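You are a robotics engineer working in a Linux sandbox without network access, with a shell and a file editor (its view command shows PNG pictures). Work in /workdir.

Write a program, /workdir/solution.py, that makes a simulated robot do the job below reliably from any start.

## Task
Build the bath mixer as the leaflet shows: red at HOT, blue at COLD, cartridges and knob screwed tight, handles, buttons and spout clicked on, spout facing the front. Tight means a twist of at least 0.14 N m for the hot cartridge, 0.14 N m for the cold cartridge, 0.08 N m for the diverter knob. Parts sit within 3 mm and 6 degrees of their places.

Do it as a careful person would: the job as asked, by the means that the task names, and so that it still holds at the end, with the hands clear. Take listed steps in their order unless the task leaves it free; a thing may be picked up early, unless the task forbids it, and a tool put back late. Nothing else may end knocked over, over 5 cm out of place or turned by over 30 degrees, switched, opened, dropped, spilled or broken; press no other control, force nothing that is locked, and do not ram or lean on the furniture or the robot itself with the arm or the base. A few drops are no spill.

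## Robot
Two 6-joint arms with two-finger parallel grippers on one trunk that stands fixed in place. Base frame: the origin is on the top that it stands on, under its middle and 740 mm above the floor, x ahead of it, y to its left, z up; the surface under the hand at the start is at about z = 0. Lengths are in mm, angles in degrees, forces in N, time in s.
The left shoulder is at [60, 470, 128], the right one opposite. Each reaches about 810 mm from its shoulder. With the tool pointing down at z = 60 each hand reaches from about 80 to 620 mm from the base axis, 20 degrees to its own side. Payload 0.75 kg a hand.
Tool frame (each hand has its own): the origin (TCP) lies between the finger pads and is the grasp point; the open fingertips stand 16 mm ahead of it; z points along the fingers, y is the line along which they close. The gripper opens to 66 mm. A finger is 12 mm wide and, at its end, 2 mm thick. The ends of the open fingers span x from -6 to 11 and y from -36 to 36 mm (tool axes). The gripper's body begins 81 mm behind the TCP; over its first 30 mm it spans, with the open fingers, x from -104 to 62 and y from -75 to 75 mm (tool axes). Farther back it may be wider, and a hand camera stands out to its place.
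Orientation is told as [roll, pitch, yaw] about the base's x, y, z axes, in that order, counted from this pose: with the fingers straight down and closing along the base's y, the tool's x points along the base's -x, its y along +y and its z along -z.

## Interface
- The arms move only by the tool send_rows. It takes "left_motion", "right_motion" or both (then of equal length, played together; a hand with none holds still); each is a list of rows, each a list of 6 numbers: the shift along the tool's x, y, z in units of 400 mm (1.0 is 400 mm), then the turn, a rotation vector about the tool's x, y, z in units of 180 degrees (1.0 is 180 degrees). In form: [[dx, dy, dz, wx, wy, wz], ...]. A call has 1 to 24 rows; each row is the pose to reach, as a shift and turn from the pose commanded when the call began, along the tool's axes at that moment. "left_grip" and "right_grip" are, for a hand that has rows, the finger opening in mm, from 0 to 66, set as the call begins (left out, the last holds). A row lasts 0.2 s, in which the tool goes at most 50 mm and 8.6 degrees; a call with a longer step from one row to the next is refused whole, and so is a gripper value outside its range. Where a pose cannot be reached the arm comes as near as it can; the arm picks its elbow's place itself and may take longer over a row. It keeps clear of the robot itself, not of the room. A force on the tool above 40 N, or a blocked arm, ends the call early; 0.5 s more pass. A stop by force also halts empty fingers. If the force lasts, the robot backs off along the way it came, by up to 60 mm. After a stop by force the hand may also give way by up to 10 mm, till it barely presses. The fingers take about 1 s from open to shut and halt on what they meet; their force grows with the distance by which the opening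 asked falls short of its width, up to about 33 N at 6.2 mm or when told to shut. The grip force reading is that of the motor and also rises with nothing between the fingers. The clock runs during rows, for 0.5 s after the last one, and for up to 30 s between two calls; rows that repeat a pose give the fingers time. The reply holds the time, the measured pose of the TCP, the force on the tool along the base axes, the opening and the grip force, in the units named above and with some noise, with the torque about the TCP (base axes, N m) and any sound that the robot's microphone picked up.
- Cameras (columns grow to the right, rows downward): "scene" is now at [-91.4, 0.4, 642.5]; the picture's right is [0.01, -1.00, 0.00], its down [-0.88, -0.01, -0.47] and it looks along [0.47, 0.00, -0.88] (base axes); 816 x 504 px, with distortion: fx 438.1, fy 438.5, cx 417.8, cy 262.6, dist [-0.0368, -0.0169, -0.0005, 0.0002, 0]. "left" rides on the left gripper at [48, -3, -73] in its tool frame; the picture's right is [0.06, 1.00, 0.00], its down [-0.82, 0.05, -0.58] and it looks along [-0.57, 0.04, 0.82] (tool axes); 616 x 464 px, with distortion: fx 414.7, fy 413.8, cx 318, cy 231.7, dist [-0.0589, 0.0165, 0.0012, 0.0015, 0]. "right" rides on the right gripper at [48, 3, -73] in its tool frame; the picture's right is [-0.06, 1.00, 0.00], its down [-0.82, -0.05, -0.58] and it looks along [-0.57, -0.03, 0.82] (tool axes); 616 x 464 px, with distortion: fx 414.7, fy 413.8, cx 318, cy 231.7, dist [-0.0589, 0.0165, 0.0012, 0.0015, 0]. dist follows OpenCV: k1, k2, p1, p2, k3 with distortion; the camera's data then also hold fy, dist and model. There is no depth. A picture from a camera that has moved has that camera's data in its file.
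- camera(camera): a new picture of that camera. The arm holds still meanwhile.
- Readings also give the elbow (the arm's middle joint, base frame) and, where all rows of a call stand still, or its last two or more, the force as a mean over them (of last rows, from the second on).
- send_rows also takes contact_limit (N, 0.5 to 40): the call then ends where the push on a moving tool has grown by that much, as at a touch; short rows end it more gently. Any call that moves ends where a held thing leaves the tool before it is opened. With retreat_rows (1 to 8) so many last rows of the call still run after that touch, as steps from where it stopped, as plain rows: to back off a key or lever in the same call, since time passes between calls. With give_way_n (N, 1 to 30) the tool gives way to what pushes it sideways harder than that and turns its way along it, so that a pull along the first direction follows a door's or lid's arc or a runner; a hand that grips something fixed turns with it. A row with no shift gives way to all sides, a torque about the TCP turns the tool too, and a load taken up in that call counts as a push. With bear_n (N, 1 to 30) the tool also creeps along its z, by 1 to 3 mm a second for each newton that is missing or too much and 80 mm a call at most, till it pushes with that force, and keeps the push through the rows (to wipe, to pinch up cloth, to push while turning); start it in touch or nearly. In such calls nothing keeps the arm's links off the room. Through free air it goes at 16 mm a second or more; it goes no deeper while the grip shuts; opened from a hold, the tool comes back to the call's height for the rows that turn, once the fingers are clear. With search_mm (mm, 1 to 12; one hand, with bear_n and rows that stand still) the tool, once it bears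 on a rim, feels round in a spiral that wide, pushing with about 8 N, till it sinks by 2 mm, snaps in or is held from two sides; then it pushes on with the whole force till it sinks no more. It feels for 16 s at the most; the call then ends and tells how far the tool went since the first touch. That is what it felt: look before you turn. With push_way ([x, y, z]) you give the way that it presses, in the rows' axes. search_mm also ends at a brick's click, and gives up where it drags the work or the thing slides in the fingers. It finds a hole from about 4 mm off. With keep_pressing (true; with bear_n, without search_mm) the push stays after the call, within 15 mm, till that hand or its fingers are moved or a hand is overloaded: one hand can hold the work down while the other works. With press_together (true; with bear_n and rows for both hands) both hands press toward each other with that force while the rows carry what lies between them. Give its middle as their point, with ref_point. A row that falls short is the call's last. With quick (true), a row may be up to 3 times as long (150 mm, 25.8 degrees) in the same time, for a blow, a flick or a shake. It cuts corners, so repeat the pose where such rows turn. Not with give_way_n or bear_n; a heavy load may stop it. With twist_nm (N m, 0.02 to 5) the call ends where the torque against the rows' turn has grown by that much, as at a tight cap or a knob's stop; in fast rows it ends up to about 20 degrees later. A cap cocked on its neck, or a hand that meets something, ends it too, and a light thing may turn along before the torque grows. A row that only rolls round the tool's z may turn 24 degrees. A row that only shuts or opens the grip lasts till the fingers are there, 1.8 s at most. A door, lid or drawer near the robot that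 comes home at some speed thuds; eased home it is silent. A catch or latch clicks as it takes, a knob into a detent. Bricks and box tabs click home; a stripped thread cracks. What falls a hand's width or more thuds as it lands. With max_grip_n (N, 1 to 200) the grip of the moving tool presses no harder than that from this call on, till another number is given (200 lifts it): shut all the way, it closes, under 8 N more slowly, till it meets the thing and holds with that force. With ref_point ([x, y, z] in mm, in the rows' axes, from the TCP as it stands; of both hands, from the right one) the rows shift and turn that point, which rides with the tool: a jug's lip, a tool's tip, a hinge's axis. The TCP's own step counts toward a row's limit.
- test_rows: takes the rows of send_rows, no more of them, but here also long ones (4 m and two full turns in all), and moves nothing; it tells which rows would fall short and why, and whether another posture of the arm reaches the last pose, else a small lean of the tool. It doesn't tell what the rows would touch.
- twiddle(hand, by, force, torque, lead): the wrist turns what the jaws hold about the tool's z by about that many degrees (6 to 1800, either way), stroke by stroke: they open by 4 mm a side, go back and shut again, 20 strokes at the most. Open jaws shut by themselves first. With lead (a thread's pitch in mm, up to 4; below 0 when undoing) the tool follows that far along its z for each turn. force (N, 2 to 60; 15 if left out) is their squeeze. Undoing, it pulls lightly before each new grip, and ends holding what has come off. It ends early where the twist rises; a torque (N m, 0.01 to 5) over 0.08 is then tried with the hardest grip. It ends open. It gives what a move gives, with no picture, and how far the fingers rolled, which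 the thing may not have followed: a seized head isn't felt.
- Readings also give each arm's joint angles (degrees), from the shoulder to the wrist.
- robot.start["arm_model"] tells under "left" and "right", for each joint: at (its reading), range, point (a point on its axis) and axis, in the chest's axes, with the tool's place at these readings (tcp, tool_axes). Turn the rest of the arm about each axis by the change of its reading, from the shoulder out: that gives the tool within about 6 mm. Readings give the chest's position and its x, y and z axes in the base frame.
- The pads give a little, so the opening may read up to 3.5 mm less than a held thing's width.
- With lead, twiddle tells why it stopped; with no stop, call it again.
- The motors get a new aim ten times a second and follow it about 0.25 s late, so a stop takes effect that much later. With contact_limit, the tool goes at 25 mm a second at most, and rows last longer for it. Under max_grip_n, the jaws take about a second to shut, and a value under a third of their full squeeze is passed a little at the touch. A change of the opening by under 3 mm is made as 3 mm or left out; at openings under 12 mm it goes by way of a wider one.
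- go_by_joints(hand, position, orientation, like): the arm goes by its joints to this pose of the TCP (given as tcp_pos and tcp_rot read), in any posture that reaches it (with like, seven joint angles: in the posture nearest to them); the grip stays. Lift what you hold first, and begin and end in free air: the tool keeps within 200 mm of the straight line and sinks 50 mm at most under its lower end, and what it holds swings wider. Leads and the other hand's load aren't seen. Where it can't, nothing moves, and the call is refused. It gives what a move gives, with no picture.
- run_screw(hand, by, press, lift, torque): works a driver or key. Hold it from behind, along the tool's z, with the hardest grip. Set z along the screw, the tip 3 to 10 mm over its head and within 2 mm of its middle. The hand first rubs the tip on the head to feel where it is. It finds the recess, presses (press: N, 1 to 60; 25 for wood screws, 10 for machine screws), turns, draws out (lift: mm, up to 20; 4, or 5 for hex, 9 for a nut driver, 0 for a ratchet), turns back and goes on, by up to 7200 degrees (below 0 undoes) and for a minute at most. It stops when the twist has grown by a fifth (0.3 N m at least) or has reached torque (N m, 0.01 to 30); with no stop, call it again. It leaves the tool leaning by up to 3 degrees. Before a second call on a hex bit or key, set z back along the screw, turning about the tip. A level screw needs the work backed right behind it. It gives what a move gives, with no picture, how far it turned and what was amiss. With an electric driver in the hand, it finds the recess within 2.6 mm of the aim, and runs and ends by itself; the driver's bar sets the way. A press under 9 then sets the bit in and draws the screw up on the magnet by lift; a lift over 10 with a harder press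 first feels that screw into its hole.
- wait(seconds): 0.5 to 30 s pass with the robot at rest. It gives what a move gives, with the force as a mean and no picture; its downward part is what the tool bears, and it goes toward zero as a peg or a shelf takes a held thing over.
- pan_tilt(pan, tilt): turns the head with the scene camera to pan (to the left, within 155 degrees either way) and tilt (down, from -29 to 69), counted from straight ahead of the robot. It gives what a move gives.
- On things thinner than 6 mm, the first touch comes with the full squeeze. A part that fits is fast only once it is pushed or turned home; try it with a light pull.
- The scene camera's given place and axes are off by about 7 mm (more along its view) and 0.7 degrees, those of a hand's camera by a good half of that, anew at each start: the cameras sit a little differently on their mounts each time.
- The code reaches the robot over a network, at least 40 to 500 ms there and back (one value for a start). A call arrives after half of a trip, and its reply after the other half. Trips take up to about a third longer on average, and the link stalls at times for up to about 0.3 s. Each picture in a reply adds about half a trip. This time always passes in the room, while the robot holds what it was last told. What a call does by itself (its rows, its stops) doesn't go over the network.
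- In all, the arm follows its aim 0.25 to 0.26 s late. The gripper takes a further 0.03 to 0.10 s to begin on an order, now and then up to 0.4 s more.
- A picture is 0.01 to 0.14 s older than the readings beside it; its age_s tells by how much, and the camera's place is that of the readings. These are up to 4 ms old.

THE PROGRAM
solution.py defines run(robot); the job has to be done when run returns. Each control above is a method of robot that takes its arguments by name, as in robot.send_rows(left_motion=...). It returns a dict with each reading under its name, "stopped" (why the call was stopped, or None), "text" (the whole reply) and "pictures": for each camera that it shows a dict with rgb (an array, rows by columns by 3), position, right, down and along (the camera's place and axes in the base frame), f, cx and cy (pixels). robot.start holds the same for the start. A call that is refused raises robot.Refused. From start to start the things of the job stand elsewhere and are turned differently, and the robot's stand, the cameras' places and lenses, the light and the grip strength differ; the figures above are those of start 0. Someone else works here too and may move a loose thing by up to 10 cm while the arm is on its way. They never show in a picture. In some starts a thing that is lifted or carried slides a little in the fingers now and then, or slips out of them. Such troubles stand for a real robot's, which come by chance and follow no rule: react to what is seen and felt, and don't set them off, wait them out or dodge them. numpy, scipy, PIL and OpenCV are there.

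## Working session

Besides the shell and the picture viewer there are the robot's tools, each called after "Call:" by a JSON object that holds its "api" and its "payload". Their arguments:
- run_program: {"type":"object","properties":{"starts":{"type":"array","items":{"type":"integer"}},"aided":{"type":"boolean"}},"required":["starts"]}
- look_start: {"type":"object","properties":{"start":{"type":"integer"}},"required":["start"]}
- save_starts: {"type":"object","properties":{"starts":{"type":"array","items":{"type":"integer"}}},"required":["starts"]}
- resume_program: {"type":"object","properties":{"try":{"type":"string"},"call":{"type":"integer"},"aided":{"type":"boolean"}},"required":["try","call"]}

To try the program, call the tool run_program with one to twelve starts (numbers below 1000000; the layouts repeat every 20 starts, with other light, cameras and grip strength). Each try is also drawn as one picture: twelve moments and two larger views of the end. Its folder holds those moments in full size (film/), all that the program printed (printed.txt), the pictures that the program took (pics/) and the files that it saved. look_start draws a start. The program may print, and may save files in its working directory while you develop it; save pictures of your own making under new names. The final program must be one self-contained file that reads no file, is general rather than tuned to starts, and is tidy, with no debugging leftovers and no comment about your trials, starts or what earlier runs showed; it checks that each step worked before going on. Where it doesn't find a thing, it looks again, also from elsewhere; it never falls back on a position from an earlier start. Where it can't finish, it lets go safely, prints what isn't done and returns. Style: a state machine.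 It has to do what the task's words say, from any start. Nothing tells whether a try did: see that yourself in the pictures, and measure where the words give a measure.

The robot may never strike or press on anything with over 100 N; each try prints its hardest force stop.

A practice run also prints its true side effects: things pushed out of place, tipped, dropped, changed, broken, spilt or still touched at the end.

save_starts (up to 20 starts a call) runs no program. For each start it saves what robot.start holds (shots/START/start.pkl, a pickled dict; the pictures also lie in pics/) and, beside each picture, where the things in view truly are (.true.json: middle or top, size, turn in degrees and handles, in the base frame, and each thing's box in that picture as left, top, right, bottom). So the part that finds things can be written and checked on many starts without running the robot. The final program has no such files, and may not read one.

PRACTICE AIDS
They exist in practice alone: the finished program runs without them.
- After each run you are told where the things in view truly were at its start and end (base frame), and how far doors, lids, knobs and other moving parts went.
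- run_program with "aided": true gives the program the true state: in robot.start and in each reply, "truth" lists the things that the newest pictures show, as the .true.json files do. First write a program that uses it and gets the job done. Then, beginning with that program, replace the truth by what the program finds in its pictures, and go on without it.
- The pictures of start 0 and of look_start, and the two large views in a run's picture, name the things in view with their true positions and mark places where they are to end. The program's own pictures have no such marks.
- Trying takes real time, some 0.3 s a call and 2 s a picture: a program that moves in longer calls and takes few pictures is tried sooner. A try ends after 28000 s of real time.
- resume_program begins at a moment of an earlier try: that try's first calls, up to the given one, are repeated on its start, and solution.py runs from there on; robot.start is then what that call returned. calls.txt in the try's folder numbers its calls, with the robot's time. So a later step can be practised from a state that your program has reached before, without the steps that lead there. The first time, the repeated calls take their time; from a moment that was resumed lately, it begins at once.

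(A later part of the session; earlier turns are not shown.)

```bash
cd /workdir/dev; cat src/20_vision* src/30_body*
```

```text
# ---------------------------------------------------------------- pictures and outline fitting

DIRECTIONS = 12
PAD = 200       # blurred edge maps have this border, so that outlines may slide out of the picture


def ramp(values, low, high):
    return np.clip((values - low) / (high - low), 0, 1)


def table_colour(rgb):
    """The colour of the green table top in a picture that shows a fair part of it."""
    pixels = rgb.reshape(-1, 3)[::7] + 1.0
    pixels = pixels[pixels[:, 1] > 45]
    red, blue = np.log(pixels[:, [0, 2]] / pixels[:, 1:2]).T
    plain = (red < 0.15) & (np.abs(blue + 0.2) < 0.45)
    pixels, tint = pixels[plain], (red + blue)[plain]
    level = np.percentile(tint, 15)
    for _ in range(4):
        level = np.median(tint[np.abs(tint - level) < 0.07])
    return np.median(pixels[np.abs(tint - level) < 0.07], axis=0)


class View:
    """A picture with the pose of its camera (x right, y down, z along)."""

    def __init__(self, picture, table=None):
        self.rgb = np.asarray(picture["rgb"])
        self.height, self.width = self.rgb.shape[:2]
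        self.smooth = cv2.GaussianBlur(self.rgb.astype(np.float32), (0, 0), 0.8)
        axes = np.array([picture["right"], picture["down"], picture["along"]], float).T
        self.pose = Pose(picture["position"], orthonormal(axes))
        self.focal = np.array([picture["f"], picture.get("fy", picture["f"])], float)
        self.centre = np.array([picture["cx"], picture["cy"]], float) - 0.5
        self.dist = np.array(picture.get("dist", np.zeros(5)), float)
        self.clear = np.ones((self.height, self.width), bool)
        self.table = table_colour(self.smooth) if table is None else table
        self.screens = []       # what stands between the camera and the table
        self._paints, self._energy = None, {}

    @property
    def eye(self):
        return self.pose.p

    def project(self, points):
        local = (np.asarray(points, float) - self.pose.p) @ self.pose.R
        depth = np.maximum(local[..., 2], 1.0)
        x, y = np.clip(local[..., 0] / depth, -1.6, 1.6), np.clip(local[..., 1] / depth, -1.6, 1.6)
        r2 = np.minimum(x * x + y * y, 2.0)
        k1, k2, p1, p2, k3 = self.dist
        radial = 1 + r2 * (k1 + r2 * (k2 + r2 * k3))
        bent = [x * radial + 2 * p1 * x * y + p2 * (r2 + 2 * x * x),
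                y * radial + p1 * (r2 + 2 * y * y) + 2 * p2 * x * y]
        return np.stack(bent, -1) * self.focal + self.centre

    def rays(self, pixels):
        flat = (np.array(pixels, float).reshape(-1, 1, 2) - self.centre) / self.focal
        if not len(flat):
            return np.zeros((0, 3))
        flat = cv2.undistortPoints(flat, np.eye(3), self.dist).reshape(-1, 2)
        return np.c_[flat, np.ones(len(flat))] @ self.pose.R.T

    def on_level(self, pixels, z):
        """Where the rays of these pixels meet the level z."""
        rays = self.rays(pixels)
        return self.eye + rays * ((z - self.eye[2]) / np.minimum(rays[:, 2], -1e-3))[:, None]

    def scale(self, point):
        """Pixels to a mm at that point."""
        return self.focal[0] / max((point - self.eye) @ self.pose.R[:, 2], 20.0)

    def shows(self, pixels, margin=3):
        inside = ((pixels > margin) & (pixels < np.array([self.width, self.height]) - 1 - margin)).all(1)
        column, row = np.round(pixels[inside]).astype(int).T
        inside[inside] = self.clear[row, column]
        return inside

    def paints(self):
        """For each paint a map, from 0 to 1, of how well the pixels match it."""
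        if self._paints is None:
            ratio = np.log((self.smooth + 8) / (self.table + 8)).astype(np.float32)
            light, red, blue = ratio[..., 1], ratio[..., 0] - ratio[..., 1], ratio[..., 2] - ratio[..., 1]
            lit = ramp(ratio.max(2), -1.5, -1.0)
            plain = ramp(np.hypot(red - 0.1, blue - 0.1), 0.16, 0.09)
            self._paints = {
                "table": ramp(np.hypot(red, 0.7 * blue + 0.01), 0.1, 0.05) * lit,
                "black": ramp(ratio.max(2), -0.8, -1.3),
                "chrome": plain * ramp(red + blue, 0.04, 0.13) * ramp(light, -1.7, -1.2),
                "white": plain * ramp(red + blue, 0.04, 0.12) * ramp(light, -0.1, 0.2),
                "brass": ramp(blue, -0.35, -0.6) * ramp(red, 0.1, 0.2) * ramp(red, 0.85, 0.65) * lit,
                "wood": ramp(np.hypot(red - 0.32, 0.6 * (blue + 0.22)), 0.2, 0.12) * lit,
                "red": ramp(red + 0.35 * np.minimum(blue, 0), 0.35, 0.6) * lit,
                "blue": ramp(blue - red, 0.2, 0.45) * ramp(blue, 0.1, 0.25) * ramp(ratio[..., 2], -1.6, -1.1)}
            self._paints["coloured"] = np.maximum(self._paints["red"], self._paints["blue"])
        return self._paints

    def match(self, paint, points):
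        """How well those of the points that are in view match a paint."""
        pixels = self.project(points).reshape(-1, 2)
        column, row = np.round(pixels[self.shows(pixels, 1)]).astype(int).T
        return self.paints()[paint][row, column]

    def sample(self, paint, points):
        """A paint's map at a two-way array of points; 0 out of view."""
        pixels = self.project(points).astype(np.float32)
        return cv2.remap(self.paints()[paint], pixels, None, cv2.INTER_LINEAR)

    def peaks(self, paint, blur):
        """The pixels where a paint is denser than around them, best first."""
        cover = self.paints()[paint] * self.clear
        density = cv2.GaussianBlur(cover, (0, 0), blur) - cv2.GaussianBlur(cover, (0, 0), 3 * blur)
        rows, columns = np.nonzero((density >= cv2.dilate(density, np.ones((2 * int(blur) + 3,) * 2)))
                                   & (density > 0.07))
        return np.c_[columns, rows][np.argsort(-density[rows, columns])]

    def patches(self, paint, least=4):
        """The middle pixels of the patches of a paint."""
        _, _, sizes, middles = cv2.connectedComponentsWithStats((self.paints()[paint] > 0.5).astype(np.uint8))
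        return middles[1:][sizes[1:, cv2.CC_STAT_AREA] >= least]

    def trace(self, curve):
        """The pixels of a curve and its normals there."""
        pixels = self.project(curve[:, :3])
        along = self.project(curve[:, :3] + 0.1 * curve[:, 3:]) - pixels
        along /= np.linalg.norm(along, axis=1)[:, None] + 1e-12
        return pixels, np.c_[along[:, 1], -along[:, 0]]

    def energy(self, blur=0.0):
        """For each direction a map, from 0 to 1, of how clearly an edge runs across it."""
        if blur not in self._energy and blur:
            self._energy[blur] = [np.pad(cv2.GaussianBlur(m, (0, 0), blur), PAD) for m in self.energy()]
        elif blur not in self._energy:
            gx, gy = cv2.Sobel(self.smooth, -1, 1, 0) / 8, cv2.Sobel(self.smooth, -1, 0, 1) / 8
            xx, xy, yy = [cv2.transform(m, np.ones((1, 3)) / 3) for m in (gx * gx, gx * gy, gy * gy)]
            maps = []
            for a in np.arange(DIRECTIONS) * np.pi / DIRECTIONS:
                c, s = float(np.cos(a)), float(np.sin(a))
                across = np.maximum(xx * c * c + 2 * xy * c * s + yy * s * s, 0)
                edge = np.maximum(np.sqrt(across) - 2 * np.sqrt(np.maximum(xx + yy - across, 0)) - 0.5, 0)
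                maps.append(edge / (edge + 3) * self.clear)
            self._energy[blur] = maps
        return self._energy[blur]

    def nearest_edges(self, pixels, normals, reach):
        """The offset along each normal to the likeliest edge within reach, and its strength."""
        steps = np.arange(-reach - 1, reach + 1.01, 0.5)
        along = np.c_[-normals[:, 1], normals[:, 0]]
        profile = 0
        for aside in (-1, 0, 1):
            at = (pixels + aside * along)[:, None] + steps[None, :, None] * normals[:, None]
            profile = profile + cv2.remap(self.smooth, at.astype(np.float32), None, cv2.INTER_CUBIC,
                                          borderMode=cv2.BORDER_REPLICATE) / 3
        slope = np.sqrt(((profile[:, 2:] - profile[:, :-2]) ** 2).mean(2))
        before, here, after = slope[:, :-2], slope[:, 1:-1], slope[:, 2:]
        steps = steps[2:-2]
        peaks = here * ((here >= before) & (here > after))
        merit = peaks / (peaks + 4) * np.exp(-0.5 * (steps / (0.7 * reach)) ** 2)
        best = np.arange(len(pixels)), merit.argmax(1)
        bend = np.minimum(before[best] - 2 * here[best] + after[best], -1e-6)
        return steps[best[1]] + np.clip(0.25 * (before[best] - after[best]) / bend, -0.5, 0.5), peaks[best]


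@dataclass
class Fit:
    """A fitted pose, the share of the outline that lies on edges, and how firm the fit is."""
    pose: Pose
    support: float = 0.0
    count: int = 0
    information: np.ndarray = None


def direction_bins(normals):
    return np.round(np.arctan2(normals[:, 1], normals[:, 0]) * DIRECTIONS / np.pi).astype(int) % DIRECTIONS


def outline_at(view, outline, pose, screens=()):
    return seen_past(placed(outline(pose.inv()(view.eye)), pose), screens, view.eye)


def search(view, outline, guesses, reach, screens=(), blur=1.5, keep=1, level=False):
    """Slides each guessed pose up to reach pixels over the picture; gives the best poses.

    They keep their distance from the camera or, with level, their height.
    """
    reach = min(int(reach), PAD // 2)
    size, maps = 2 * reach + 1, view.energy(blur)
    offsets = np.arange(-reach, reach + 1) / (reach + 1e-9)
    favour = 1 - 0.08 * (offsets[:, None] ** 2 + offsets[None] ** 2)
    found = []
    for guess in guesses:
        curve = outline_at(view, outline, guess, screens)
        pixels, normals = view.trace(curve)
        near = ((pixels > -reach) & (pixels < np.array([view.width, view.height]) - 1 + reach)).all(1)
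        if near.sum() < 8:
            continue
        score = np.zeros((size, size), np.float32)
        for (u, v), k in zip(np.round(pixels[near]).astype(int) + PAD - reach, direction_bins(normals[near])):
            score += maps[k][v:v + size, u:u + size]
        score *= favour / len(curve)
        middle = curve[near, :3].mean(0)
        depth = (middle - view.eye) @ view.pose.R[:, 2]
        for _ in range(keep):
            v, u = np.unravel_index(score.argmax(), score.shape)
            pixel = view.project(middle) + [u - reach, v - reach]
            there = view.on_level(pixel, middle[2])[0] if level else view.eye + view.rays(pixel)[0] * depth
            found.append((float(score[v, u]), guess.shifted(there - middle)))
            score[max(v - 8, 0):v + 9, max(u - 8, 0):u + 9] = 0
    return [pose for _, pose in sorted(found, key=lambda item: -item[0])[:keep]]


def refine(view, outline, pose, shift, turn, screens=(), reaches=(5, 3, 2), prior=None, pivot=None):
    """Pulls an outline onto the nearest edges.

    shift and turn tell how far the pose may be off the prior, along and about the axes of the
    view's frame; it turns about the pivot.
    """
    prior = prior or pose
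    anchor = np.zeros(3) if pivot is None else prior.inv()(pivot)
    stiffness = 1 / np.r_[np.broadcast_to(shift, 3), np.broadcast_to(turn, 3)].clip(1e-3) ** 2
    fit = Fit(pose)
    for reach in reaches:
        curve = outline_at(view, outline, pose, screens)
        pixels, normals = view.trace(curve)
        shown = view.shows(pixels)
        if shown.sum() < 8:
            return Fit(pose)
        points, pixels, normals = pose.inv()(curve[shown, :3]), pixels[shown], normals[shown]
        offsets, strength = view.nearest_edges(pixels, normals, reach)
        edges = pixels + offsets[:, None] * normals
        for _ in range(3):
            world, centre = pose(points), pose(anchor)
            now = view.project(world)
            miss = ((now - edges) * normals).sum(1)
            slope = np.stack([((view.project(world + 0.01 * axis) - now) * normals).sum(1) / 0.01
                              for axis in (X, Y, Z)], 1)
            jacobian = np.c_[slope, np.radians(np.cross(world - centre, slope))]
            weight = (strength > 2) * strength / (strength + 3) / (1 + (miss / (reach / 4)) ** 2)
            information = jacobian.T @ (jacobian * weight[:, None])
            drift = np.r_[centre - prior(anchor), rotation_vector(pose.R @ prior.R.T)]
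            step = -np.linalg.solve(information + np.diag(stiffness),
                                    jacobian.T @ (miss * weight) + stiffness * drift)
            pose = pose.turned(rotation(step[3:]), centre).shifted(step[:3])
        column, row = np.round(edges).astype(int).clip(0, [view.width - 1, view.height - 1]).T
        clarity = np.array([view.energy()[k][v, u] for k, v, u in zip(direction_bins(normals), row, column)])
        fit = Fit(pose, float(np.mean((np.abs(miss) < 1.0) & (clarity > 0.25))), len(miss), information)
    return fit


def nearer_and_farther(view, poses, depths):
    return [pose.shifted(unit(pose.p - view.eye) * depth) for pose in poses for depth in depths]
# ---------------------------------------------------------------- the mixer body
# Its frame lies on the table under the middle of the plate, with x to the back and y to HOT.

PLATE = Box(Pose([0, 0, 11]), (72.5, 150, 11))
PORT_TOP = 78.0
PORTS = {"hot": (-12.5, 90.0), "hub": (-12.5, 0.0), "cold": (-12.5, -90.0)}
DIVERTER, DIVERTER_TOP, STUD_TOP = (42.5, 0.0), 69.0, 83.0
BODY_SOLIDS = [Rod.post(20.9, 22, PORT_TOP, *at) for at in PORTS.values()] + [
    Rod([-12.5, -90, 44], [-12.5, 90, 44], 13), Rod([-12.5, 0, 46], [42.5, 0, 46], 9),
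    Rod.post(12, 30, DIVERTER_TOP, *DIVERTER)]


def label_corners(side):
    return np.array([[-66.5, 68 * side, 22.2], [-48.5, 68 * side, 22.2],
                     [-48.5, 112.1 * side, 22.2], [-66.5, 112.1 * side, 22.2]])


def body_outline(eye):
    curves = [circle(12, DIVERTER_TOP, 24, *DIVERTER),
              flanks(Rod.post(2.9, 71, STUD_TOP - 1, *DIVERTER), eye, 4)]
    for name, at in PORTS.items():
        curves += [circle(20.8, PORT_TOP, 40, *at), circle(12, PORT_TOP, 24, *at)]
        if name != "hub":
            curves += [circle(27, 25.8, 40, *at), circle(21.15, 58, 48, *at), circle(21.15, 64, 48, *at),
                       polygon(label_corners(np.sign(at[1])), 7)]
    rounding = 3.3
    for out, along, far, long, count in ((X, Y, 72.5, 150, 28), (-X, Y, 72.5, 150, 28),
                                         (Y, X, 150, 72.5, 14), (-Y, X, 150, 72.5, 14)):
        if eye @ out < far - 10:
            middle = out * (far - rounding) + Z * (22 - rounding)
            edge = flanks(Rod(middle - along * long * 1.2, middle + along * long * 1.2, rounding), eye, count)
            curves.append(edge[edge[:, :3] @ out > far - rounding])
    bores = [circle(10.5, PORT_TOP - 1.5, 24, *at) for at in PORTS.values()]
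    return np.vstack([seen_past(np.vstack(curves), BODY_SOLIDS, eye)] + bores)


def fit_body(view, outline, body, doubt, screens=()):
    """Fits the body in a hand's picture; doubt is by how many degrees the hand may be off."""
    along = view.pose.R[:, 2]
    spread = np.linspace(-doubt, doubt, 2 * int(doubt / 2) + 1) if doubt >= 2 else [0]
    guesses = [body.turned(rotation(spin * along), view.eye).shifted(3 * depth * along)
               for spin in spread for depth in spread]
    fits = [refine(view, outline, guess, 3 * doubt, doubt, screens, (7, 5, 3, 2), body, view.eye)
            for guess in search(view, outline, guesses, 10 + 14 * doubt, screens, 2.0, 2)]
    best = max(fits, key=lambda fit: fit.support, default=Fit(body))
    return refine(view, outline, best.pose, 10 * doubt, 3 * doubt, screens, (2,), body)


def find_body(view, outline):
    """Finds the body in the head's picture, from a red and a blue patch as far apart as its labels."""
    guesses = []
    for hot in view.on_level(view.patches("red"), 22):
        for cold in view.on_level(view.patches("blue"), 22):
            if abs(norm(hot - cold) - 180) < 35:
                front = Pose.upright((hot + cold) / 2 * [1, 1, 0], heading(hot - cold) - 90)
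                guesses += [(front @ Pose.upright([57.5, 0, 0], turn)) for turn in (-3, 0, 3)]
    plate = np.array([[x, y, 22] for x in (-35, 30, 60) for y in (-135, -45, 45, 135)])
    guesses = [guess for guess in guesses if np.sum(view.match("table", guess(plate))) < 5]
    fits = [refine(view, outline, guess, (30, 30, 7), (0.5, 0.5, 5), view.screens, (4, 3, 2, 1.5))
            for guess in search(view, outline, guesses, 16, view.screens, keep=3)]
    return max(fits, key=lambda fit: fit.support * fit.count, default=Fit(Pose()))
```

```bash
cd /workdir/dev; cat src/35_parts* src/36_finding*
```

```text
# ---------------------------------------------------------------- the loose things
# A thing's frame lies at the foot of its axis, with z up as it is mounted.

RED, BLUE = 1, -1


@dataclass(eq=False)
class Shape:
    """What a thing looks like and how it is held."""
    name: str
    height: float
    radius: float
    solids: list
    edges: list                 # curves that are fixed on it
    rounds: list                # rods, with their end radius, whose flanks show
    paints: dict                # for each of its paints, points that have it
    marked: np.ndarray = None   # points that are red or blue
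    period: float = 0.0         # turned by this angle it looks the same; 0 if it is round
    width: float = 0.0          # between the jaws
    tips: float = 0.0           # how high on it the fingertips are
    seat: float = 3.4           # where along the tool's x its axis lies
    jaws: float = 0.0           # the tool's yaw on it, give or take the period
    fallen: tuple = ()          # rotation vectors that tip it into the other ways it can lie

    def outline(self, eye):
        curves = self.edges + [flanks(rod, eye, max(2, int(rod.length / 4)), end_r) for rod, end_r in self.rounds]
        return seen_past(np.vstack(curves), self.solids, eye)

    def at(self, pose):
        return [solid.at(pose) for solid in self.solids]

    @cached_property
    def hull(self):
        return np.vstack([solid.skin() for solid in self.solids])

    def resting(self, R, level=0.0):
        """Its pose over the origin when it lies on that level with these axes."""
        return Pose(Z * (level - (self.hull @ R.T)[:, 2].min()), R)


def spokes(points):
    return [(Rod(a * [0.42, 0.42, 1], a, 3.6), 5.25) for a in points]


def bend(x, z, r, start):
    a = np.radians(start + np.linspace(0, 90, 5))
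    return np.c_[x + r * np.cos(a), 0 * a, z + r * np.sin(a)]


def slab(name, length, width, height, posts=(), holes=()):
    """A wooden block."""
    top = np.array([[1, 1, 0], [-1, 1, 0], [-1, -1, 0], [1, -1, 0]]) * [length / 2, width / 2, 0] + height * Z
    solid = Box(Pose(height / 2 * Z), (length / 2 - 0.8, width / 2 - 0.8, height / 2 - 0.8))
    margins = [[x, y, height] for x in np.linspace(-0.42, 0.42, 7) * length for y in (-0.36 * width, 0.36 * width)]
    edges = [polygon(top, 14), polygon(top * [1, 1, 0], 10)] + list(holes)
    edges += [circle(post.r, post.b[2], 12, *post.b[:2]) for post in posts]
    return Shape(name, height, length / 2, [solid, *posts], edges, [(post, None) for post in posts],
                 {"wood": np.array(margins)}, period=360 if posts else 180)


SEAT = Shape("valve seat", 12, 10, [Rod.post(9.65, 0, 12)],
             [circle(9.75, 12, 32), circle(9.75, 0.4, 32), circle(4.9, 12, 16)], [(Rod.post(9.75, 0, 12), None)],
             {"black": corners(8, 6, 8)}, width=19.5, tips=6, fallen=(90 * Y,))
SHROUD = Shape("shroud", 28, 21, [Rod.post(20.4, 0, 28)],
               [circle(20.7, 28, 48), circle(5.1, 28, 20), circle(21, 0.5, 24), circle(21, 22.1, 24)],
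               [(Rod.post(21, 0, 28), None)],
               {"chrome": np.vstack([corners(8, 11, 28), corners(12, 17, 28)])}, width=42, tips=12,
               fallen=(90 * Y, 180 * Y))
COLLAR = Shape("collar", 11, 19.5, [Rod(a, a + 11 * Z, 4.2) for a in corners(20, 15, 0)],
               [circle(19.3, 10.5, 48), circle(19.5, 0.3, 32), circle(12.1, 11, 24), circle(10.6, 9.5, 24)], [],
               {"brass": corners(12, 15.5, 9)}, width=39, tips=4)
KNOB = Shape("diverter knob", 29, 14, [Rod.post(13.1, 18, 29), Rod.post(7, 0, 18)],
             [polygon(corners(12, 13.75, 29), 3, 0.2), polygon(corners(12, 13.75, 18), 3, 0.2)], [],
             {"white": np.vstack([corners(4, 3, 26), corners(8, 9, 26)])},
             period=30, width=27, tips=17, seat=0, jaws=15, fallen=(68 * Y, 90 * Y, 180 * Y))
CARTRIDGE = Shape("cartridge", 58, 14,
                  [Rod.post(11.9, 17, 31), Rod.post(3.9, 31, 57), Rod.post(13.1, 12, 17), Rod.post(9.7, 0, 12)],
                  [polygon(corners(6, 13.85, 31, 30), 7), polygon(corners(6, 13.85, 17.1, 30), 4),
                   circle(13.25, 12, 32), circle(2.8, 58, 8)]
                  + [line(a, a + 14 * Z, 2, 0.3) for a in corners(6, 13.85, 17, 30)], [(Rod.post(4, 31, 56), None)],
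                  {"brass": np.vstack([corners(8, 8, 27), [[0, 0, 38], [0, 0, 48]]])}, corners(24, 13.3, 14),
                  period=60, width=24, tips=21, seat=0, jaws=30, fallen=(90 * Y,))
HANDLE = Shape("handle", 27, 29,
               [Rod.post(10.8, 0, 27)] + [Rod(s.a, s.b * [1.1, 1.1, 1], 3.6) for s, _ in spokes(corners(4, 26, 19.6))],
               [circle(10.9, 27, 40), circle(5.5, 27, 20), circle(11.5, 1.3, 24), circle(11.5, 8, 24)],
               spokes(corners(4, 26, 19.6)),
               {"chrome": np.vstack([corners(4, r, 22) for r in (15, 19, 23)] + [corners(4, 8.3, 27, 45)])},
               corners(24, 11.5, 4.5), period=90, width=22, tips=12, seat=3.9, jaws=45)
BUTTON = Shape("button", 17, 10.5, [Rod.post(10, 7, 16), Rod.post(4.5, 0, 7)],
               [circle(10.5, 15.5, 32), circle(9, 17, 16), circle(10.5, 7, 32)], [(Rod.post(10.5, 7, 15.5), None)],
               {"coloured": np.vstack([corners(3, 2, 14), corners(6, 6, 14)])}, corners(6, 5, 14),
               width=21, tips=9)

PIPE = np.vstack([[0, 0, 32], bend(-27, 70, 27.3, 0), bend(-71.5, 80.5, 16.7, 90), [-88, 0, 67]])
SPOUT = Shape("spout", 108, 30,
              [Rod(a, b, 10.3) for a, b in zip(PIPE, PIPE[1:])] + [Rod.post(14.3, 22, 27.5), Rod.post(9.7, 0, 32)],
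              [circle(15, 22, 32), circle(15, 27.5, 32), circle(11.2, 31.5, 24), circle(11, 67, 24, -88)],
              [(Rod(a, b, 11), None) for a, b in zip(PIPE, PIPE[1:])] + [(Rod.post(10, 1, 22), None)],
              {"chrome": np.vstack([PIPE[3:9], line(PIPE[5], PIPE[6], 4)[:, :3]]),
               "brass": np.vstack([corners(3, 3, 4), corners(3, 3, 17)])},
              period=360, width=22, tips=38, jaws=180, fallen=(92 * X, -92 * X))

CARTRIDGE_BLOCK = slab("cartridge block", 200, 60, 18)
SPOUT_BLOCK = slab("spout block", 130, 70, 27, [Rod.post(9, 27, 72, -46)], [circle(10.5, 27, 16, 42)])
NESTS = {CARTRIDGE_BLOCK: {CARTRIDGE: 6, BUTTON: 11}, SPOUT_BLOCK: {SPOUT: 5}}     # how high parts stand in them
SPOUT_NEST = Pose([42, 0, 5])
STOCK = {CARTRIDGE_BLOCK: 1, SPOUT_BLOCK: 1, SPOUT: 1, CARTRIDGE: 2, BUTTON: 2, COLLAR: 1, KNOB: 1,
         SEAT: 2, SHROUD: 2, HANDLE: 2}


@dataclass(eq=False)
class Thing:
    shape: Shape
    pose: Pose
    score: float = 0.0          # how well it matched the picture, from 0 to 1
    support: float = 0.0        # the share of its outline that lay on edges
    redness: float = 0.0        # above 0 if it looks marked red, below if blue
    colour: int = 0             # RED or BLUE once a hand camera has seen the mark
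    moves: int = 0              # how often it has been set down on the way

    @property
    def solids(self):
        return self.shape.at(self.pose)

    @property
    def middle(self):
        return self.pose((self.shape.hull.min(0) + self.shape.hull.max(0)) / 2)
# ---------------------------------------------------------------- finding things in a picture

def judged(view, shape, fit, screens=()):
    """The thing that a fit stands for, scored by its edges and by those paints that can be seen."""
    matches = [view.match(paint, seen_past(fit.pose(points), screens, view.eye))
               for paint, points in shape.paints.items()]
    shares = [match.mean() for match in matches if len(match) > 2]
    shown = min(1.0, fit.count / len(outline_at(view, shape.outline, fit.pose)) / 0.55)
    thing = Thing(shape, fit.pose, shown * fit.support * float(np.mean(shares or [0])), shown * fit.support)
    if shape.marked is not None:
        marks = fit.pose(shape.marked)
        thing.redness = float(np.sum(view.match("red", marks) - view.match("blue", marks))) / len(marks)
    return thing


def fit_thing(view, shape, guesses, reach, screens=(), shift=(6, 6, 2), turn=(0.7, 0.7, 8), level=True):
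    """The best fit of a thing within reach, in mm, of the guessed poses."""
    pixels = max(reach * view.scale(guesses[0].p), 3)
    fits = [refine(view, shape.outline, guess, shift, turn, screens, (4, 3, 2))
            for guess in search(view, shape.outline, guesses, pixels, screens, keep=3, level=level)]
    return max((judged(view, shape, fit, screens) for fit in fits), default=Thing(shape, guesses[0]),
               key=lambda thing: thing.score + thing.support)


def spot(view, shape, paint, lies, levels, screens, most=10):
    """Fits of a shape wherever one of its paints shows.

    lies are the axes that it may have, apart from its yaw. levels gives, for points, the level
    that it would rest on there, or nan where it cannot be.
    """
    core, size = shape.paints[paint].mean(0), np.ptp(shape.paints[paint], axis=0).max() / 2
    pixels = view.peaks(paint, 0.55 * min(size, 25) * view.scale(view.on_level(view.centre, 0)[0]))
    points = view.on_level(pixels, shape.resting(lies[0])(core)[2])
    seeds = np.c_[points + levels(points)[:, None] * Z, pixels, levels(points)]
    seeds = seen_past(seeds[np.isfinite(seeds[:, 5])], screens, view.eye)
    yaw_step = min(15, 350 / np.linalg.norm(shape.hull - core, axis=1).max())
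    found = []
    while len(seeds) and len(found) < most:
        guesses = []
        for R in lies:
            for yaw in np.arange(0, (shape.period if abs(R[2, 2]) > 0.99 else 360) or 1, yaw_step):
                pose = shape.resting(rotation(yaw * Z) @ R, seeds[0, 5])
                guesses.append(pose.shifted(view.on_level(seeds[0, 3:5], pose(core)[2])[0] - pose(core)))
        found.append(fit_thing(view, shape, guesses, 5 + 0.6 * size, screens))
        seeds = seeds[np.linalg.norm(seeds[:, :3] - seeds[0, :3], axis=1) > 6 + size / 2]
    return found


def leaflet_solids(pose):
    board = Pose([67, 0, 132.5], rotation(26.8 * Y))
    return [Box(board, (3, 210, 149)).at(pose), Box(Pose([140, 0, 80]), (53, 210, 80)).at(pose)]


def find_leaflet(view):
    """The middle of the leaflet's lower edge: white above it, the table in front and beside it."""
    board = np.array([[0.5 * z, y, z] for z in (5, 14) for y in np.linspace(-200, 200, 9)]
                     + [[0.5 * z, y, z] for z in (30, 50) for y in (-200, 200)])
    around = np.array([[x, y, 0] for x in (-8, -20) for y in np.linspace(-200, 200, 9)]
                      + [[x, y, 0] for x in (0, -10) for y in (-225, 225)])
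    places = np.mgrid[300:800:6, -500:500:8, 0:1].reshape(3, -1).T
    best = 0.6, None
    for yaw in range(-30, 31, 3):
        score = sum(view.sample(paint, places[:, None] + Pose.upright([0, 0, 0], yaw)(points)).mean(1)
                    for paint, points in (("white", board), ("table", around))) / 2
        if score.max() > best[0]:
            best = score.max(), Pose.upright(places[score.argmax()], yaw)
    return best[1]
```

```bash
cd /workdir/dev; cat src/40_arm* src/50_table* src/55_steps*
```

```text
# ---------------------------------------------------------------- an arm with its gripper and camera

# Corners of the finger on the tool's +y side, from the plane that it closes to: the near and far
# end of the tip, the tip's outer corner, and one point each up its outer and its far edge.
FINGER = np.array([[8.3, 0.07, 16], [-1.47, -0.13, 15.6], [8.3, 1.7, 16], [14.45, 15.2, -15], [-23.6, 6.05, -45]])
OPEN = 66.0
TIPS = 16.0
JOINT_LOW = np.array([-170, -95, 25, -100, 8, -171])
JOINT_HIGH = np.array([170, 66, 168, 100, 120, 171])

# The room that a hand takes: its fingers' cross sections (z, x from, x to, thickness) and its body.
FINGER_SECTIONS = np.array([[16, -2, 9, 2], [-15, -13, 15, 16], [-45, -24, 21, 27], [-81, -35, 28, 40]])
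FINGER_SKIN = np.array([[x, y, z] for a, b in zip(FINGER_SECTIONS, FINGER_SECTIONS[1:])
                        for z, low, high, thickness in np.linspace(a, b, 5)
                        for x in np.linspace(low, high, 4) for y in (0, thickness)])
HAND = [Box(Pose([0, 0, -96]), (40, 75, 15)), Box(Pose([-52, 0, -111]), (52, 34, 30)),
        Box(Pose([50, 0, -86]), (15, 24, 25)), Rod([0, 0, -111], [0, 0, -225], 42)]
HAND_SKIN = np.vstack([solid.skin(22) for solid in HAND])


def fingers(gap):
    return [(FINGER + [0, gap / 2, 0]) * [1, side, 1] for side in (1, -1)]


def finger_outline(gap):
    curves = []
    for near, far, outer, outer_up, far_up in fingers(gap):
        curves += [line(near, far, 10, 0.12), line(near, outer, 2, 0.35),
                   line(outer, outer_up, 24, 0.04), line(far, far_up, 24, 0.04)]
    return np.vstack(curves)


class Chain:
    """The arm's kinematics; joints are heading, shoulder, elbow, forearm roll, wrist, tool roll."""

    def __init__(self, model, chest):
        points = np.array(model["point"], float)
        upper = points[3] - points[1]
        self.shoulder = points[1] + np.round(chest)
        self.upper, self.fore = norm(upper), norm(points[5] - points[3])
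        self.hand = norm(model["tcp"] - points[5])
        self.crook = angle_between(upper, Z) * np.sign(upper @ np.cross(model["axis"][1], Z)) - model["at"][1]

    def forward(self, q):
        plane = rotation(q[0] * Z)
        upper, fore = plane @ rotation((q[1] + self.crook) * Y), plane @ rotation((q[1] + q[2]) * Y)
        R = fore @ rotation(q[3] * Z) @ rotation(q[4] * Y) @ rotation(q[5] * Z)
        return Pose(self.shoulder + self.upper * upper[:, 2] + self.fore * fore[:, 2] + self.hand * R[:, 2], R)

    def links(self, q):
        """The upper arm and the forearm."""
        elbow = self.shoulder + self.upper * rotation(q[0] * Z) @ rotation((q[1] + self.crook) * Y) @ Z
        return [Rod(self.shoulder, elbow, 50), Rod(elbow, self.forward(q)(-self.hand * Z), 38)]

    def inverse(self, pose):
        """The joints for a pose, with the elbow up; out of reach, those of the stretched arm."""
        wrist = pose.p - self.hand * pose.R[:, 2] - self.shoulder
        cosine = (wrist @ wrist - self.upper ** 2 - self.fore ** 2) / (2 * self.upper * self.fore)
        bend = np.arccos(np.clip(cosine, -1, 1))
        raised = np.arctan2(self.fore * np.sin(bend), self.upper + self.fore * np.cos(bend))
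        shoulder = angle_between(wrist, Z) - np.degrees(raised) - self.crook
        elbow = np.degrees(bend) + self.crook
        rest = (rotation(heading(wrist) * Z) @ rotation((shoulder + elbow) * Y)).T @ pose.R
        return np.array([heading(wrist), shoulder, elbow, heading(rest[:, 2]),
                         angle_between(rest[:, 2], Z), heading([-rest[2, 0], rest[2, 1]])])


# What may be wrong in an arm's readings, and by about how much: the zeros of the joints, the place
# and lean of the shoulder, the place and lean of the camera on the hand.
ERRORS = np.array([0.9, 0.3, 0.3, 2.5, 2.5, 3.0, 8, 8, 1.5, 0.3, 0.3, 0.4, 0.2, 0.7, 0.25, 0.25])
PLAY = np.array([0.07, 0.42, 0.36, 0.15, 0.15, 0.08])
LEVER = np.radians([450, 500, 380, 200, 200, 40])


class Arm:
    """One arm. Poses going in and out are true ones, as far as the calibration knows them."""

    def __init__(self, robot, side):
        self.robot, self.side = robot, side
        self.chain = Chain(robot.start["arm_model"][side], robot.start["chest position"])
        self.errors = np.zeros(len(ERRORS))
        self.sightings = []
        self.note(robot.start)
        self.aim = self.q.copy()
        self.droop, self.sense = np.zeros(6), np.zeros(6)
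        self.fit_mount(View(robot.start["pictures"][side]))

    def note(self, reply):
        self.reply = reply
        roll, pitch, yaw = reply[self.side + "_tcp_rot"]
        axes = rotation(yaw * Z) @ rotation(pitch * Y) @ rotation(roll * X) @ DOWN
        self.q = self.chain.inverse(Pose(reply[self.side + "_tcp_pos"], axes))
        self.gap = reply[self.side + "_finger_gap"]
        self.twist = reply[self.side + "_moment"][2]

    # ---- the camera and the calibration

    def fit_mount(self, view):
        """Finds the camera's place on the hand from the fingers in its picture."""
        view.pose = self.chain.forward(self.q).inv() @ view.pose
        guesses = nearer_and_farther(view, [Pose()], range(-11, 12, 2))
        tips = finger_outline(self.gap)
        guess = search(view, lambda eye: tips[tips[:, 2] > 0], guesses, 34)[0]
        fit = refine(view, lambda eye: tips, guess, (3, 3, 4), 0.25, reaches=(6, 3, 2), prior=Pose(),
                     pivot=view.eye)
        self.mount = fit.pose.inv() @ view.pose
        return fit

    def look(self):
        view = View(self.robot.camera(camera=self.side)["pictures"][self.side])
        self.place_view(view)
        return view

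    def place_view(self, view):
        view.pose = self.mount
        covered = np.zeros((view.height, view.width), np.uint8)
        share = np.linspace(0, 1, 12)[:, None]
        for side, (near, far, outer, outer_up, far_up) in zip((1, -1), fingers(self.gap)):
            edge = view.project(np.vstack([far_up + (far - far_up) * share, near,
                                           outer + (outer_up - outer) * share * 1.25]))
            beyond = view.width / 2 + side * view.width
            edge = np.vstack([edge, [beyond, edge[-1, 1]], [beyond, 2 * view.height],
                              [edge[0, 0], 2 * view.height]])
            cv2.fillPoly(covered, [np.round(edge).astype(np.int32)], 1)
        view.clear = cv2.dilate(covered, np.ones((9, 9), np.uint8)) == 0
        view.pose = self.tool @ self.camera(self.errors)

    def base(self, errors):
        return Pose(errors[6:9]).turned(rotation([*errors[9:11], 0]), self.chain.shoulder)

    def actual(self, q, errors=None):
        errors = self.errors if errors is None else errors
        return self.base(errors) @ self.chain.forward(q + errors[:6])

    def camera(self, errors):
        """The camera's pose on the tool."""
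        return Pose(errors[11:14], rotation([*errors[14:16], 0])) @ self.mount

    def joints(self, pose):
        """The readings that the joints give when the tool truly is at the pose."""
        return self.chain.inverse(self.base(self.errors).inv() @ pose) - self.errors[:6]

    @property
    def tool(self):
        return self.actual(self.q)

    def calibrate(self, fit, known):
        """Learns from a thing at a known pose, just fitted about its origin in a picture."""
        firmness = np.linalg.inv(np.linalg.inv(fit.information + 1e-6 * np.eye(6))
                                 + np.diag(np.repeat([0.5, 0.12], 3) ** 2))
        in_camera = (self.tool @ self.camera(self.errors)).inv() @ fit.pose
        self.sightings.append((self.q, in_camera, known, np.linalg.cholesky(firmness).T))

        def misses(scaled):
            out = [scaled]
            for q, seen, there, weight in self.sightings:
                pose = self.actual(q, scaled * ERRORS) @ self.camera(scaled * ERRORS) @ seen
                miss = weight @ np.r_[pose.p - there.p, rotation_vector(pose.R @ there.R.T)]
                out.append(miss / (1 + miss @ miss / 25) ** 0.25)
            return np.concatenate(out)

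        self.errors = least_squares(misses, self.errors / ERRORS, max_nfev=8).x * ERRORS

    # ---- the room that it needs

    def reaches(self, pose):
        q = self.joints(pose)
        return bool(np.all((q > JOINT_LOW) & (q < JOINT_HIGH)))

    def solids(self):
        both = Box(Pose([0, 0, -32]), (25, self.gap / 2 + 25, 48))
        return self.chain.links(self.q) + [solid.at(self.tool) for solid in HAND + [both]]

    def room(self, q, gap, solids, load=None):
        """The distance to each solid at these joints; the hand's body keeps a margin of its own."""
        tool = self.actual(q)
        finger = FINGER_SKIN + [0, gap / 2, 0]
        near = np.vstack([finger, finger * [1, -1, 1]] + ([] if load is None else [load]))
        far = np.vstack([tool(HAND_SKIN), self.chain.links(q)[1].skin(60)])
        return np.minimum(gaps(tool(near), solids), gaps(far, solids) - 6)

    # ---- moving

    def send(self, aims, grip=None, **options):
        """Commands the joints of aims, one row each. Tells whether the call ran to its end."""
        start = self.chain.forward(self.aim).inv()
        steps = [start @ self.chain.forward(q) for q in aims]
        options[self.side + "_motion"] = [np.r_[step.p / 400, rotation_vector(step.R) / 180].tolist()
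                                          for step in steps]
        if grip is not None:
            options[self.side + "_grip"] = float(np.clip(grip, 0, OPEN))
        self.note(self.robot.send_rows(**options))
        self.aim = self.q.copy() if self.reply["stopped"] else aims[-1]
        return not self.reply["stopped"]

    def rows(self, start, end, pace=44.0):
        """Aims that lead from start to end in steps that a row can make."""
        jump = self.chain.forward(start).inv() @ self.chain.forward(end)
        turn = np.abs(end - start)
        turns = turn[5] / 22 if turn[:5].max() < 1e-6 else max(norm(rotation_vector(jump.R)), turn.max()) / 7.5
        return list(np.linspace(start, end, int(max(norm(jump.p) / pace, turns)) + 2)[1:])

    def follow(self, path, pace=44.0, **options):
        """Runs the joints along a path through free air, leading each by its droop and its play."""
        aims, last = [self.aim], self.q
        for q in path:
            self.sense = np.where(np.abs(q - last) * LEVER > 0.15, np.sign(q - last), self.sense)
            aims += self.rows(aims[-1], q + self.droop + self.sense * PLAY, pace)
            last = q
        if not all(self.send(aims[k:k + 24], **options) for k in range(1, len(aims), 24)):
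            return False
        self.droop = self.aim - self.q - self.sense * PLAY
        return True

    def straight(self, start, end, spacing=24.0):
        """The path of the joints on a straight line between two poses."""
        count = int(max(norm(end.p - start.p) / spacing, norm(rotation_vector(end.R @ start.R.T)) / 6)) + 1
        return [self.joints(start.toward(end, share)) for share in np.arange(1, count + 1) / count]

    def move(self, pose, spacing=24.0, **options):
        return self.follow(self.straight(self.tool, pose, spacing), **options)

    def settle(self, pose, sideways=0.8, along=1.5, tries=6):
        """Moves to the pose and corrects till the fingertips are that near their place."""
        for _ in range(tries):
            miss = (pose.inv() @ self.tool)(TIPS * Z) - TIPS * Z
            if norm(miss[:2]) < sideways and abs(miss[2]) < along:
                break
            self.move(pose, 10)

    def creep(self, pose, pace=3.0):
        """Adds to the command what is missing to the pose; in touch, that makes the tool press."""
        return self.send(self.rows(self.aim, self.aim + self.joints(pose) - self.q, pace)[-24:])

    def relax(self):
        """Takes the push out of the command."""
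        self.send(self.rows(self.aim, self.q + self.droop))

    def bear(self, force, search):
        """Pushes straight down with that force, feeling round for a hole. Tells whether it snapped."""
        self.send([self.aim] * 3, bear_n=force, search_mm=search, push_way=(-Z @ self.tool.R).tolist())
        self.aim = self.q.copy()
        return self.heard("snap", "click")

    def heard(self, *sounds):
        return any(line.startswith("heard") and sound in line
                   for line in self.reply["text"].splitlines() for sound in sounds)

    def roll(self, by, **options):
        return self.send(self.rows(self.aim, self.aim + [0, 0, 0, 0, 0, by]), **options)

    def open(self, gap):
        self.send([self.aim], gap)

    def shut(self, force=200):
        self.send([self.aim], 0, max_grip_n=force)
        self.send([self.aim] * 2)
# ---------------------------------------------------------------- what is known of the table

TOP = Box(Pose([300, 0, -50]), (1000, 1000, 50))
POLE = [Rod.post(58, 0, 60), Rod([0, 0, 0], [-130, 0, 620], 36)]
LEAST_SCORE = 0.3


class Table:
    """The body with what is mounted on it, the loose things, and what stands in the way."""

    def __init__(self, shoulders):
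        self.fixtures = POLE + [Rod.post(r, 0, top, *shoulder[:2]) for shoulder in shoulders
                                for r, top in ((105, 22), (64, 85), (52, 165))]
        self.leaflet = []
        self.body = Pose()
        self.mounted = {}           # by step, with poses in the body's frame
        self.loose = []

    def assembly(self):
        solids = [PLATE] + BODY_SOLIDS + [solid for thing in self.mounted.values() for solid in thing.solids]
        return [solid.at(self.body) for solid in solids]

    def assembly_outline(self, eye):
        things = list(self.mounted.values())
        curves = [seen_past(body_outline(eye), [solid for thing in things for solid in thing.solids], eye)]
        for thing in things:
            others = BODY_SOLIDS + [solid for other in things if other is not thing for solid in other.solids]
            curves.append(seen_past(placed(thing.shape.outline(thing.pose.inv()(eye)), thing.pose), others, eye))
        return np.vstack(curves)

    def solids(self, without=()):
        return ([TOP] + self.fixtures + self.leaflet + self.assembly()
                + [solid for thing in self.loose if thing not in without for solid in thing.solids])

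    def blocks(self):
        return [thing for thing in self.loose if thing.shape in NESTS]

    def levels(self, shape, points):
        """The level that a shape would rest on at these points; nan where it cannot be."""
        points = points * [1, 1, 0] + 5 * Z
        levels = np.where((points[:, 0] > -60) & (points[:, 0] < 720) & (np.abs(points[:, 1]) < 600), 0.0, np.nan)
        for solid in self.fixtures + self.leaflet + [PLATE.at(self.body)]:
            levels[solid.distance(points) < 2] = np.nan
        for block in self.blocks():
            levels[block.solids[0].distance(points) < 0] = NESTS[block.shape].get(shape, np.nan)
        return levels

    def missing(self, shape):
        return STOCK[shape] - sum(thing.shape is shape for thing in self.loose + list(self.mounted.values()))

    def sight(self, view, shape, fallen=False):
        """All that might be a thing of this shape in the picture."""
        screens = self.fixtures + self.leaflet + self.assembly() + view.screens
        if shape not in NESTS:
            screens = screens + [solid for block in self.blocks() for solid in block.solids[:1]]
        if shape is SPOUT and not fallen:
            nests = [block.pose @ Pose.upright([0, 0, 0], end) @ SPOUT_NEST
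                     for block in self.blocks() if block.shape is SPOUT_BLOCK for end in (0, 180)]
            return [fit_thing(view, shape, [nest], 14, screens, turn=(1, 1, 4)) for nest in nests]
        lies = [rotation(vector) for vector in shape.fallen] if fallen else [np.eye(3)]
        return [thing for paint in shape.paints if lies
                for thing in spot(view, shape, paint, lies, lambda points: self.levels(shape, points), screens)]

    def admit(self, sighted):
        """Takes the best of the sighted things into the stock, as far as they are missing."""
        for thing in sorted(sighted, key=lambda thing: -thing.score):
            others = [solid for other in self.loose if thing.shape not in NESTS.get(other.shape, ())
                      for solid in other.solids]
            if (thing.score > LEAST_SCORE and self.missing(thing.shape) > 0
                    and np.all(gaps(thing.pose(thing.shape.hull), others) > -4)):
                self.loose.append(thing)

    def survey(self, view, shapes=tuple(STOCK)):
        """Adds the missing things that the picture shows: blocks first, upright before fallen."""
        parts = [shape for shape in shapes if shape not in NESTS]
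        for kinds, fallen in ((NESTS, False), (parts, False), (parts, True)):
            self.admit([thing for shape in kinds if self.missing(shape) > 0
                        for thing in self.sight(view, shape, fallen)])

    def recall(self, known):
        """Gives the things what was known of them before, and keeps those that are out of sight."""
        for old in known:
            same = [thing for thing in self.loose if thing.shape is old.shape and norm(thing.middle - old.middle) < 20]
            for thing in same:
                thing.colour, thing.moves = old.colour, old.moves
            if not same and self.missing(old.shape) > 0:
                self.loose.append(old)

    def update(self, view, thing, reach):
        """Finds a thing within reach of its place in a hand's picture. Tells whether it is there."""
        shape, pose = thing.shape, thing.pose
        span = 4 if reach < 10 else 10 if shape.period in (0, 90, 360) else shape.period / 2
        turns = np.linspace(-span, span, 2 * int(span / 6) + 1) if shape.period or pose.tilt > 20 else [0]
        guesses = [pose.turned(rotation(turn * Z), thing.middle) for turn in (turns if len(turns) > 1 else [0])]
        guesses = [guess.shifted(up * Z) for guess in guesses for up in (-3, 0, 3)]
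        screens = [solid for other in self.loose if other is not thing for solid in other.solids] + self.assembly()
        seen = fit_thing(view, shape, guesses, reach, screens, (6, 6, 3))
        #D dev('seen', seen.pose.p - pose.p, wrap(seen.pose.yaw - pose.yaw), seen.support, seen.score, seen.redness)
        if seen.support < 0.45 or seen.score < 0.2:
            return False
        thing.pose = Pose.upright(seen.pose.p, seen.pose.yaw) if pose.tilt < 10 else seen.pose
        if abs(seen.redness) > 0.08:
            thing.colour = RED if seen.redness > 0 else BLUE
        return True
# ---------------------------------------------------------------- the steps of the leaflet

@dataclass(eq=False)
class Step:
    """One part to mount. The heights are those of the part's foot."""
    name: str
    shape: Shape
    at: tuple               # its axis in the body's frame
    over: float             # the highest thing that it has to pass over
    entry: float            # here it meets its hole or its stem
    rest: float             # this far the hand lowers it without force
    home: float             # here it ends
    colour: int = 0
    twist: float = 0.0      # screwed this tight, in N m; about twice what is asked, as the reading is rough
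    clicks: bool = False


def leaflet_steps():
    def pair(shape, *heights, marked=False, **fastening):
        return [Step(f"{port} {shape.name}", shape, PORTS[port], *heights, colour * marked, **fastening)
                for port, colour in (("hot", RED), ("cold", BLUE))]

    return (pair(SEAT, 78, 78, 73, 65)
            + pair(CARTRIDGE, 78, 78, 72, 66, marked=True, twist=0.28)
            + pair(SHROUD, 124, 99, 79, 78)
            + [Step("diverter knob", KNOB, DIVERTER, 83, 83, 76.5, 69.5, twist=0.17)]
            + pair(HANDLE, 124, 124, 110, 108.3, marked=True, clicks=True)
            + pair(BUTTON, 135.5, 135.5, 130, 128.5, marked=True, clicks=True)
            + [Step("collar", COLLAR, PORTS["hub"], 78, 78, 78, 78),
               Step("spout", SPOUT, PORTS["hub"], 89, 89, 70, 67, clicks=True)])
```

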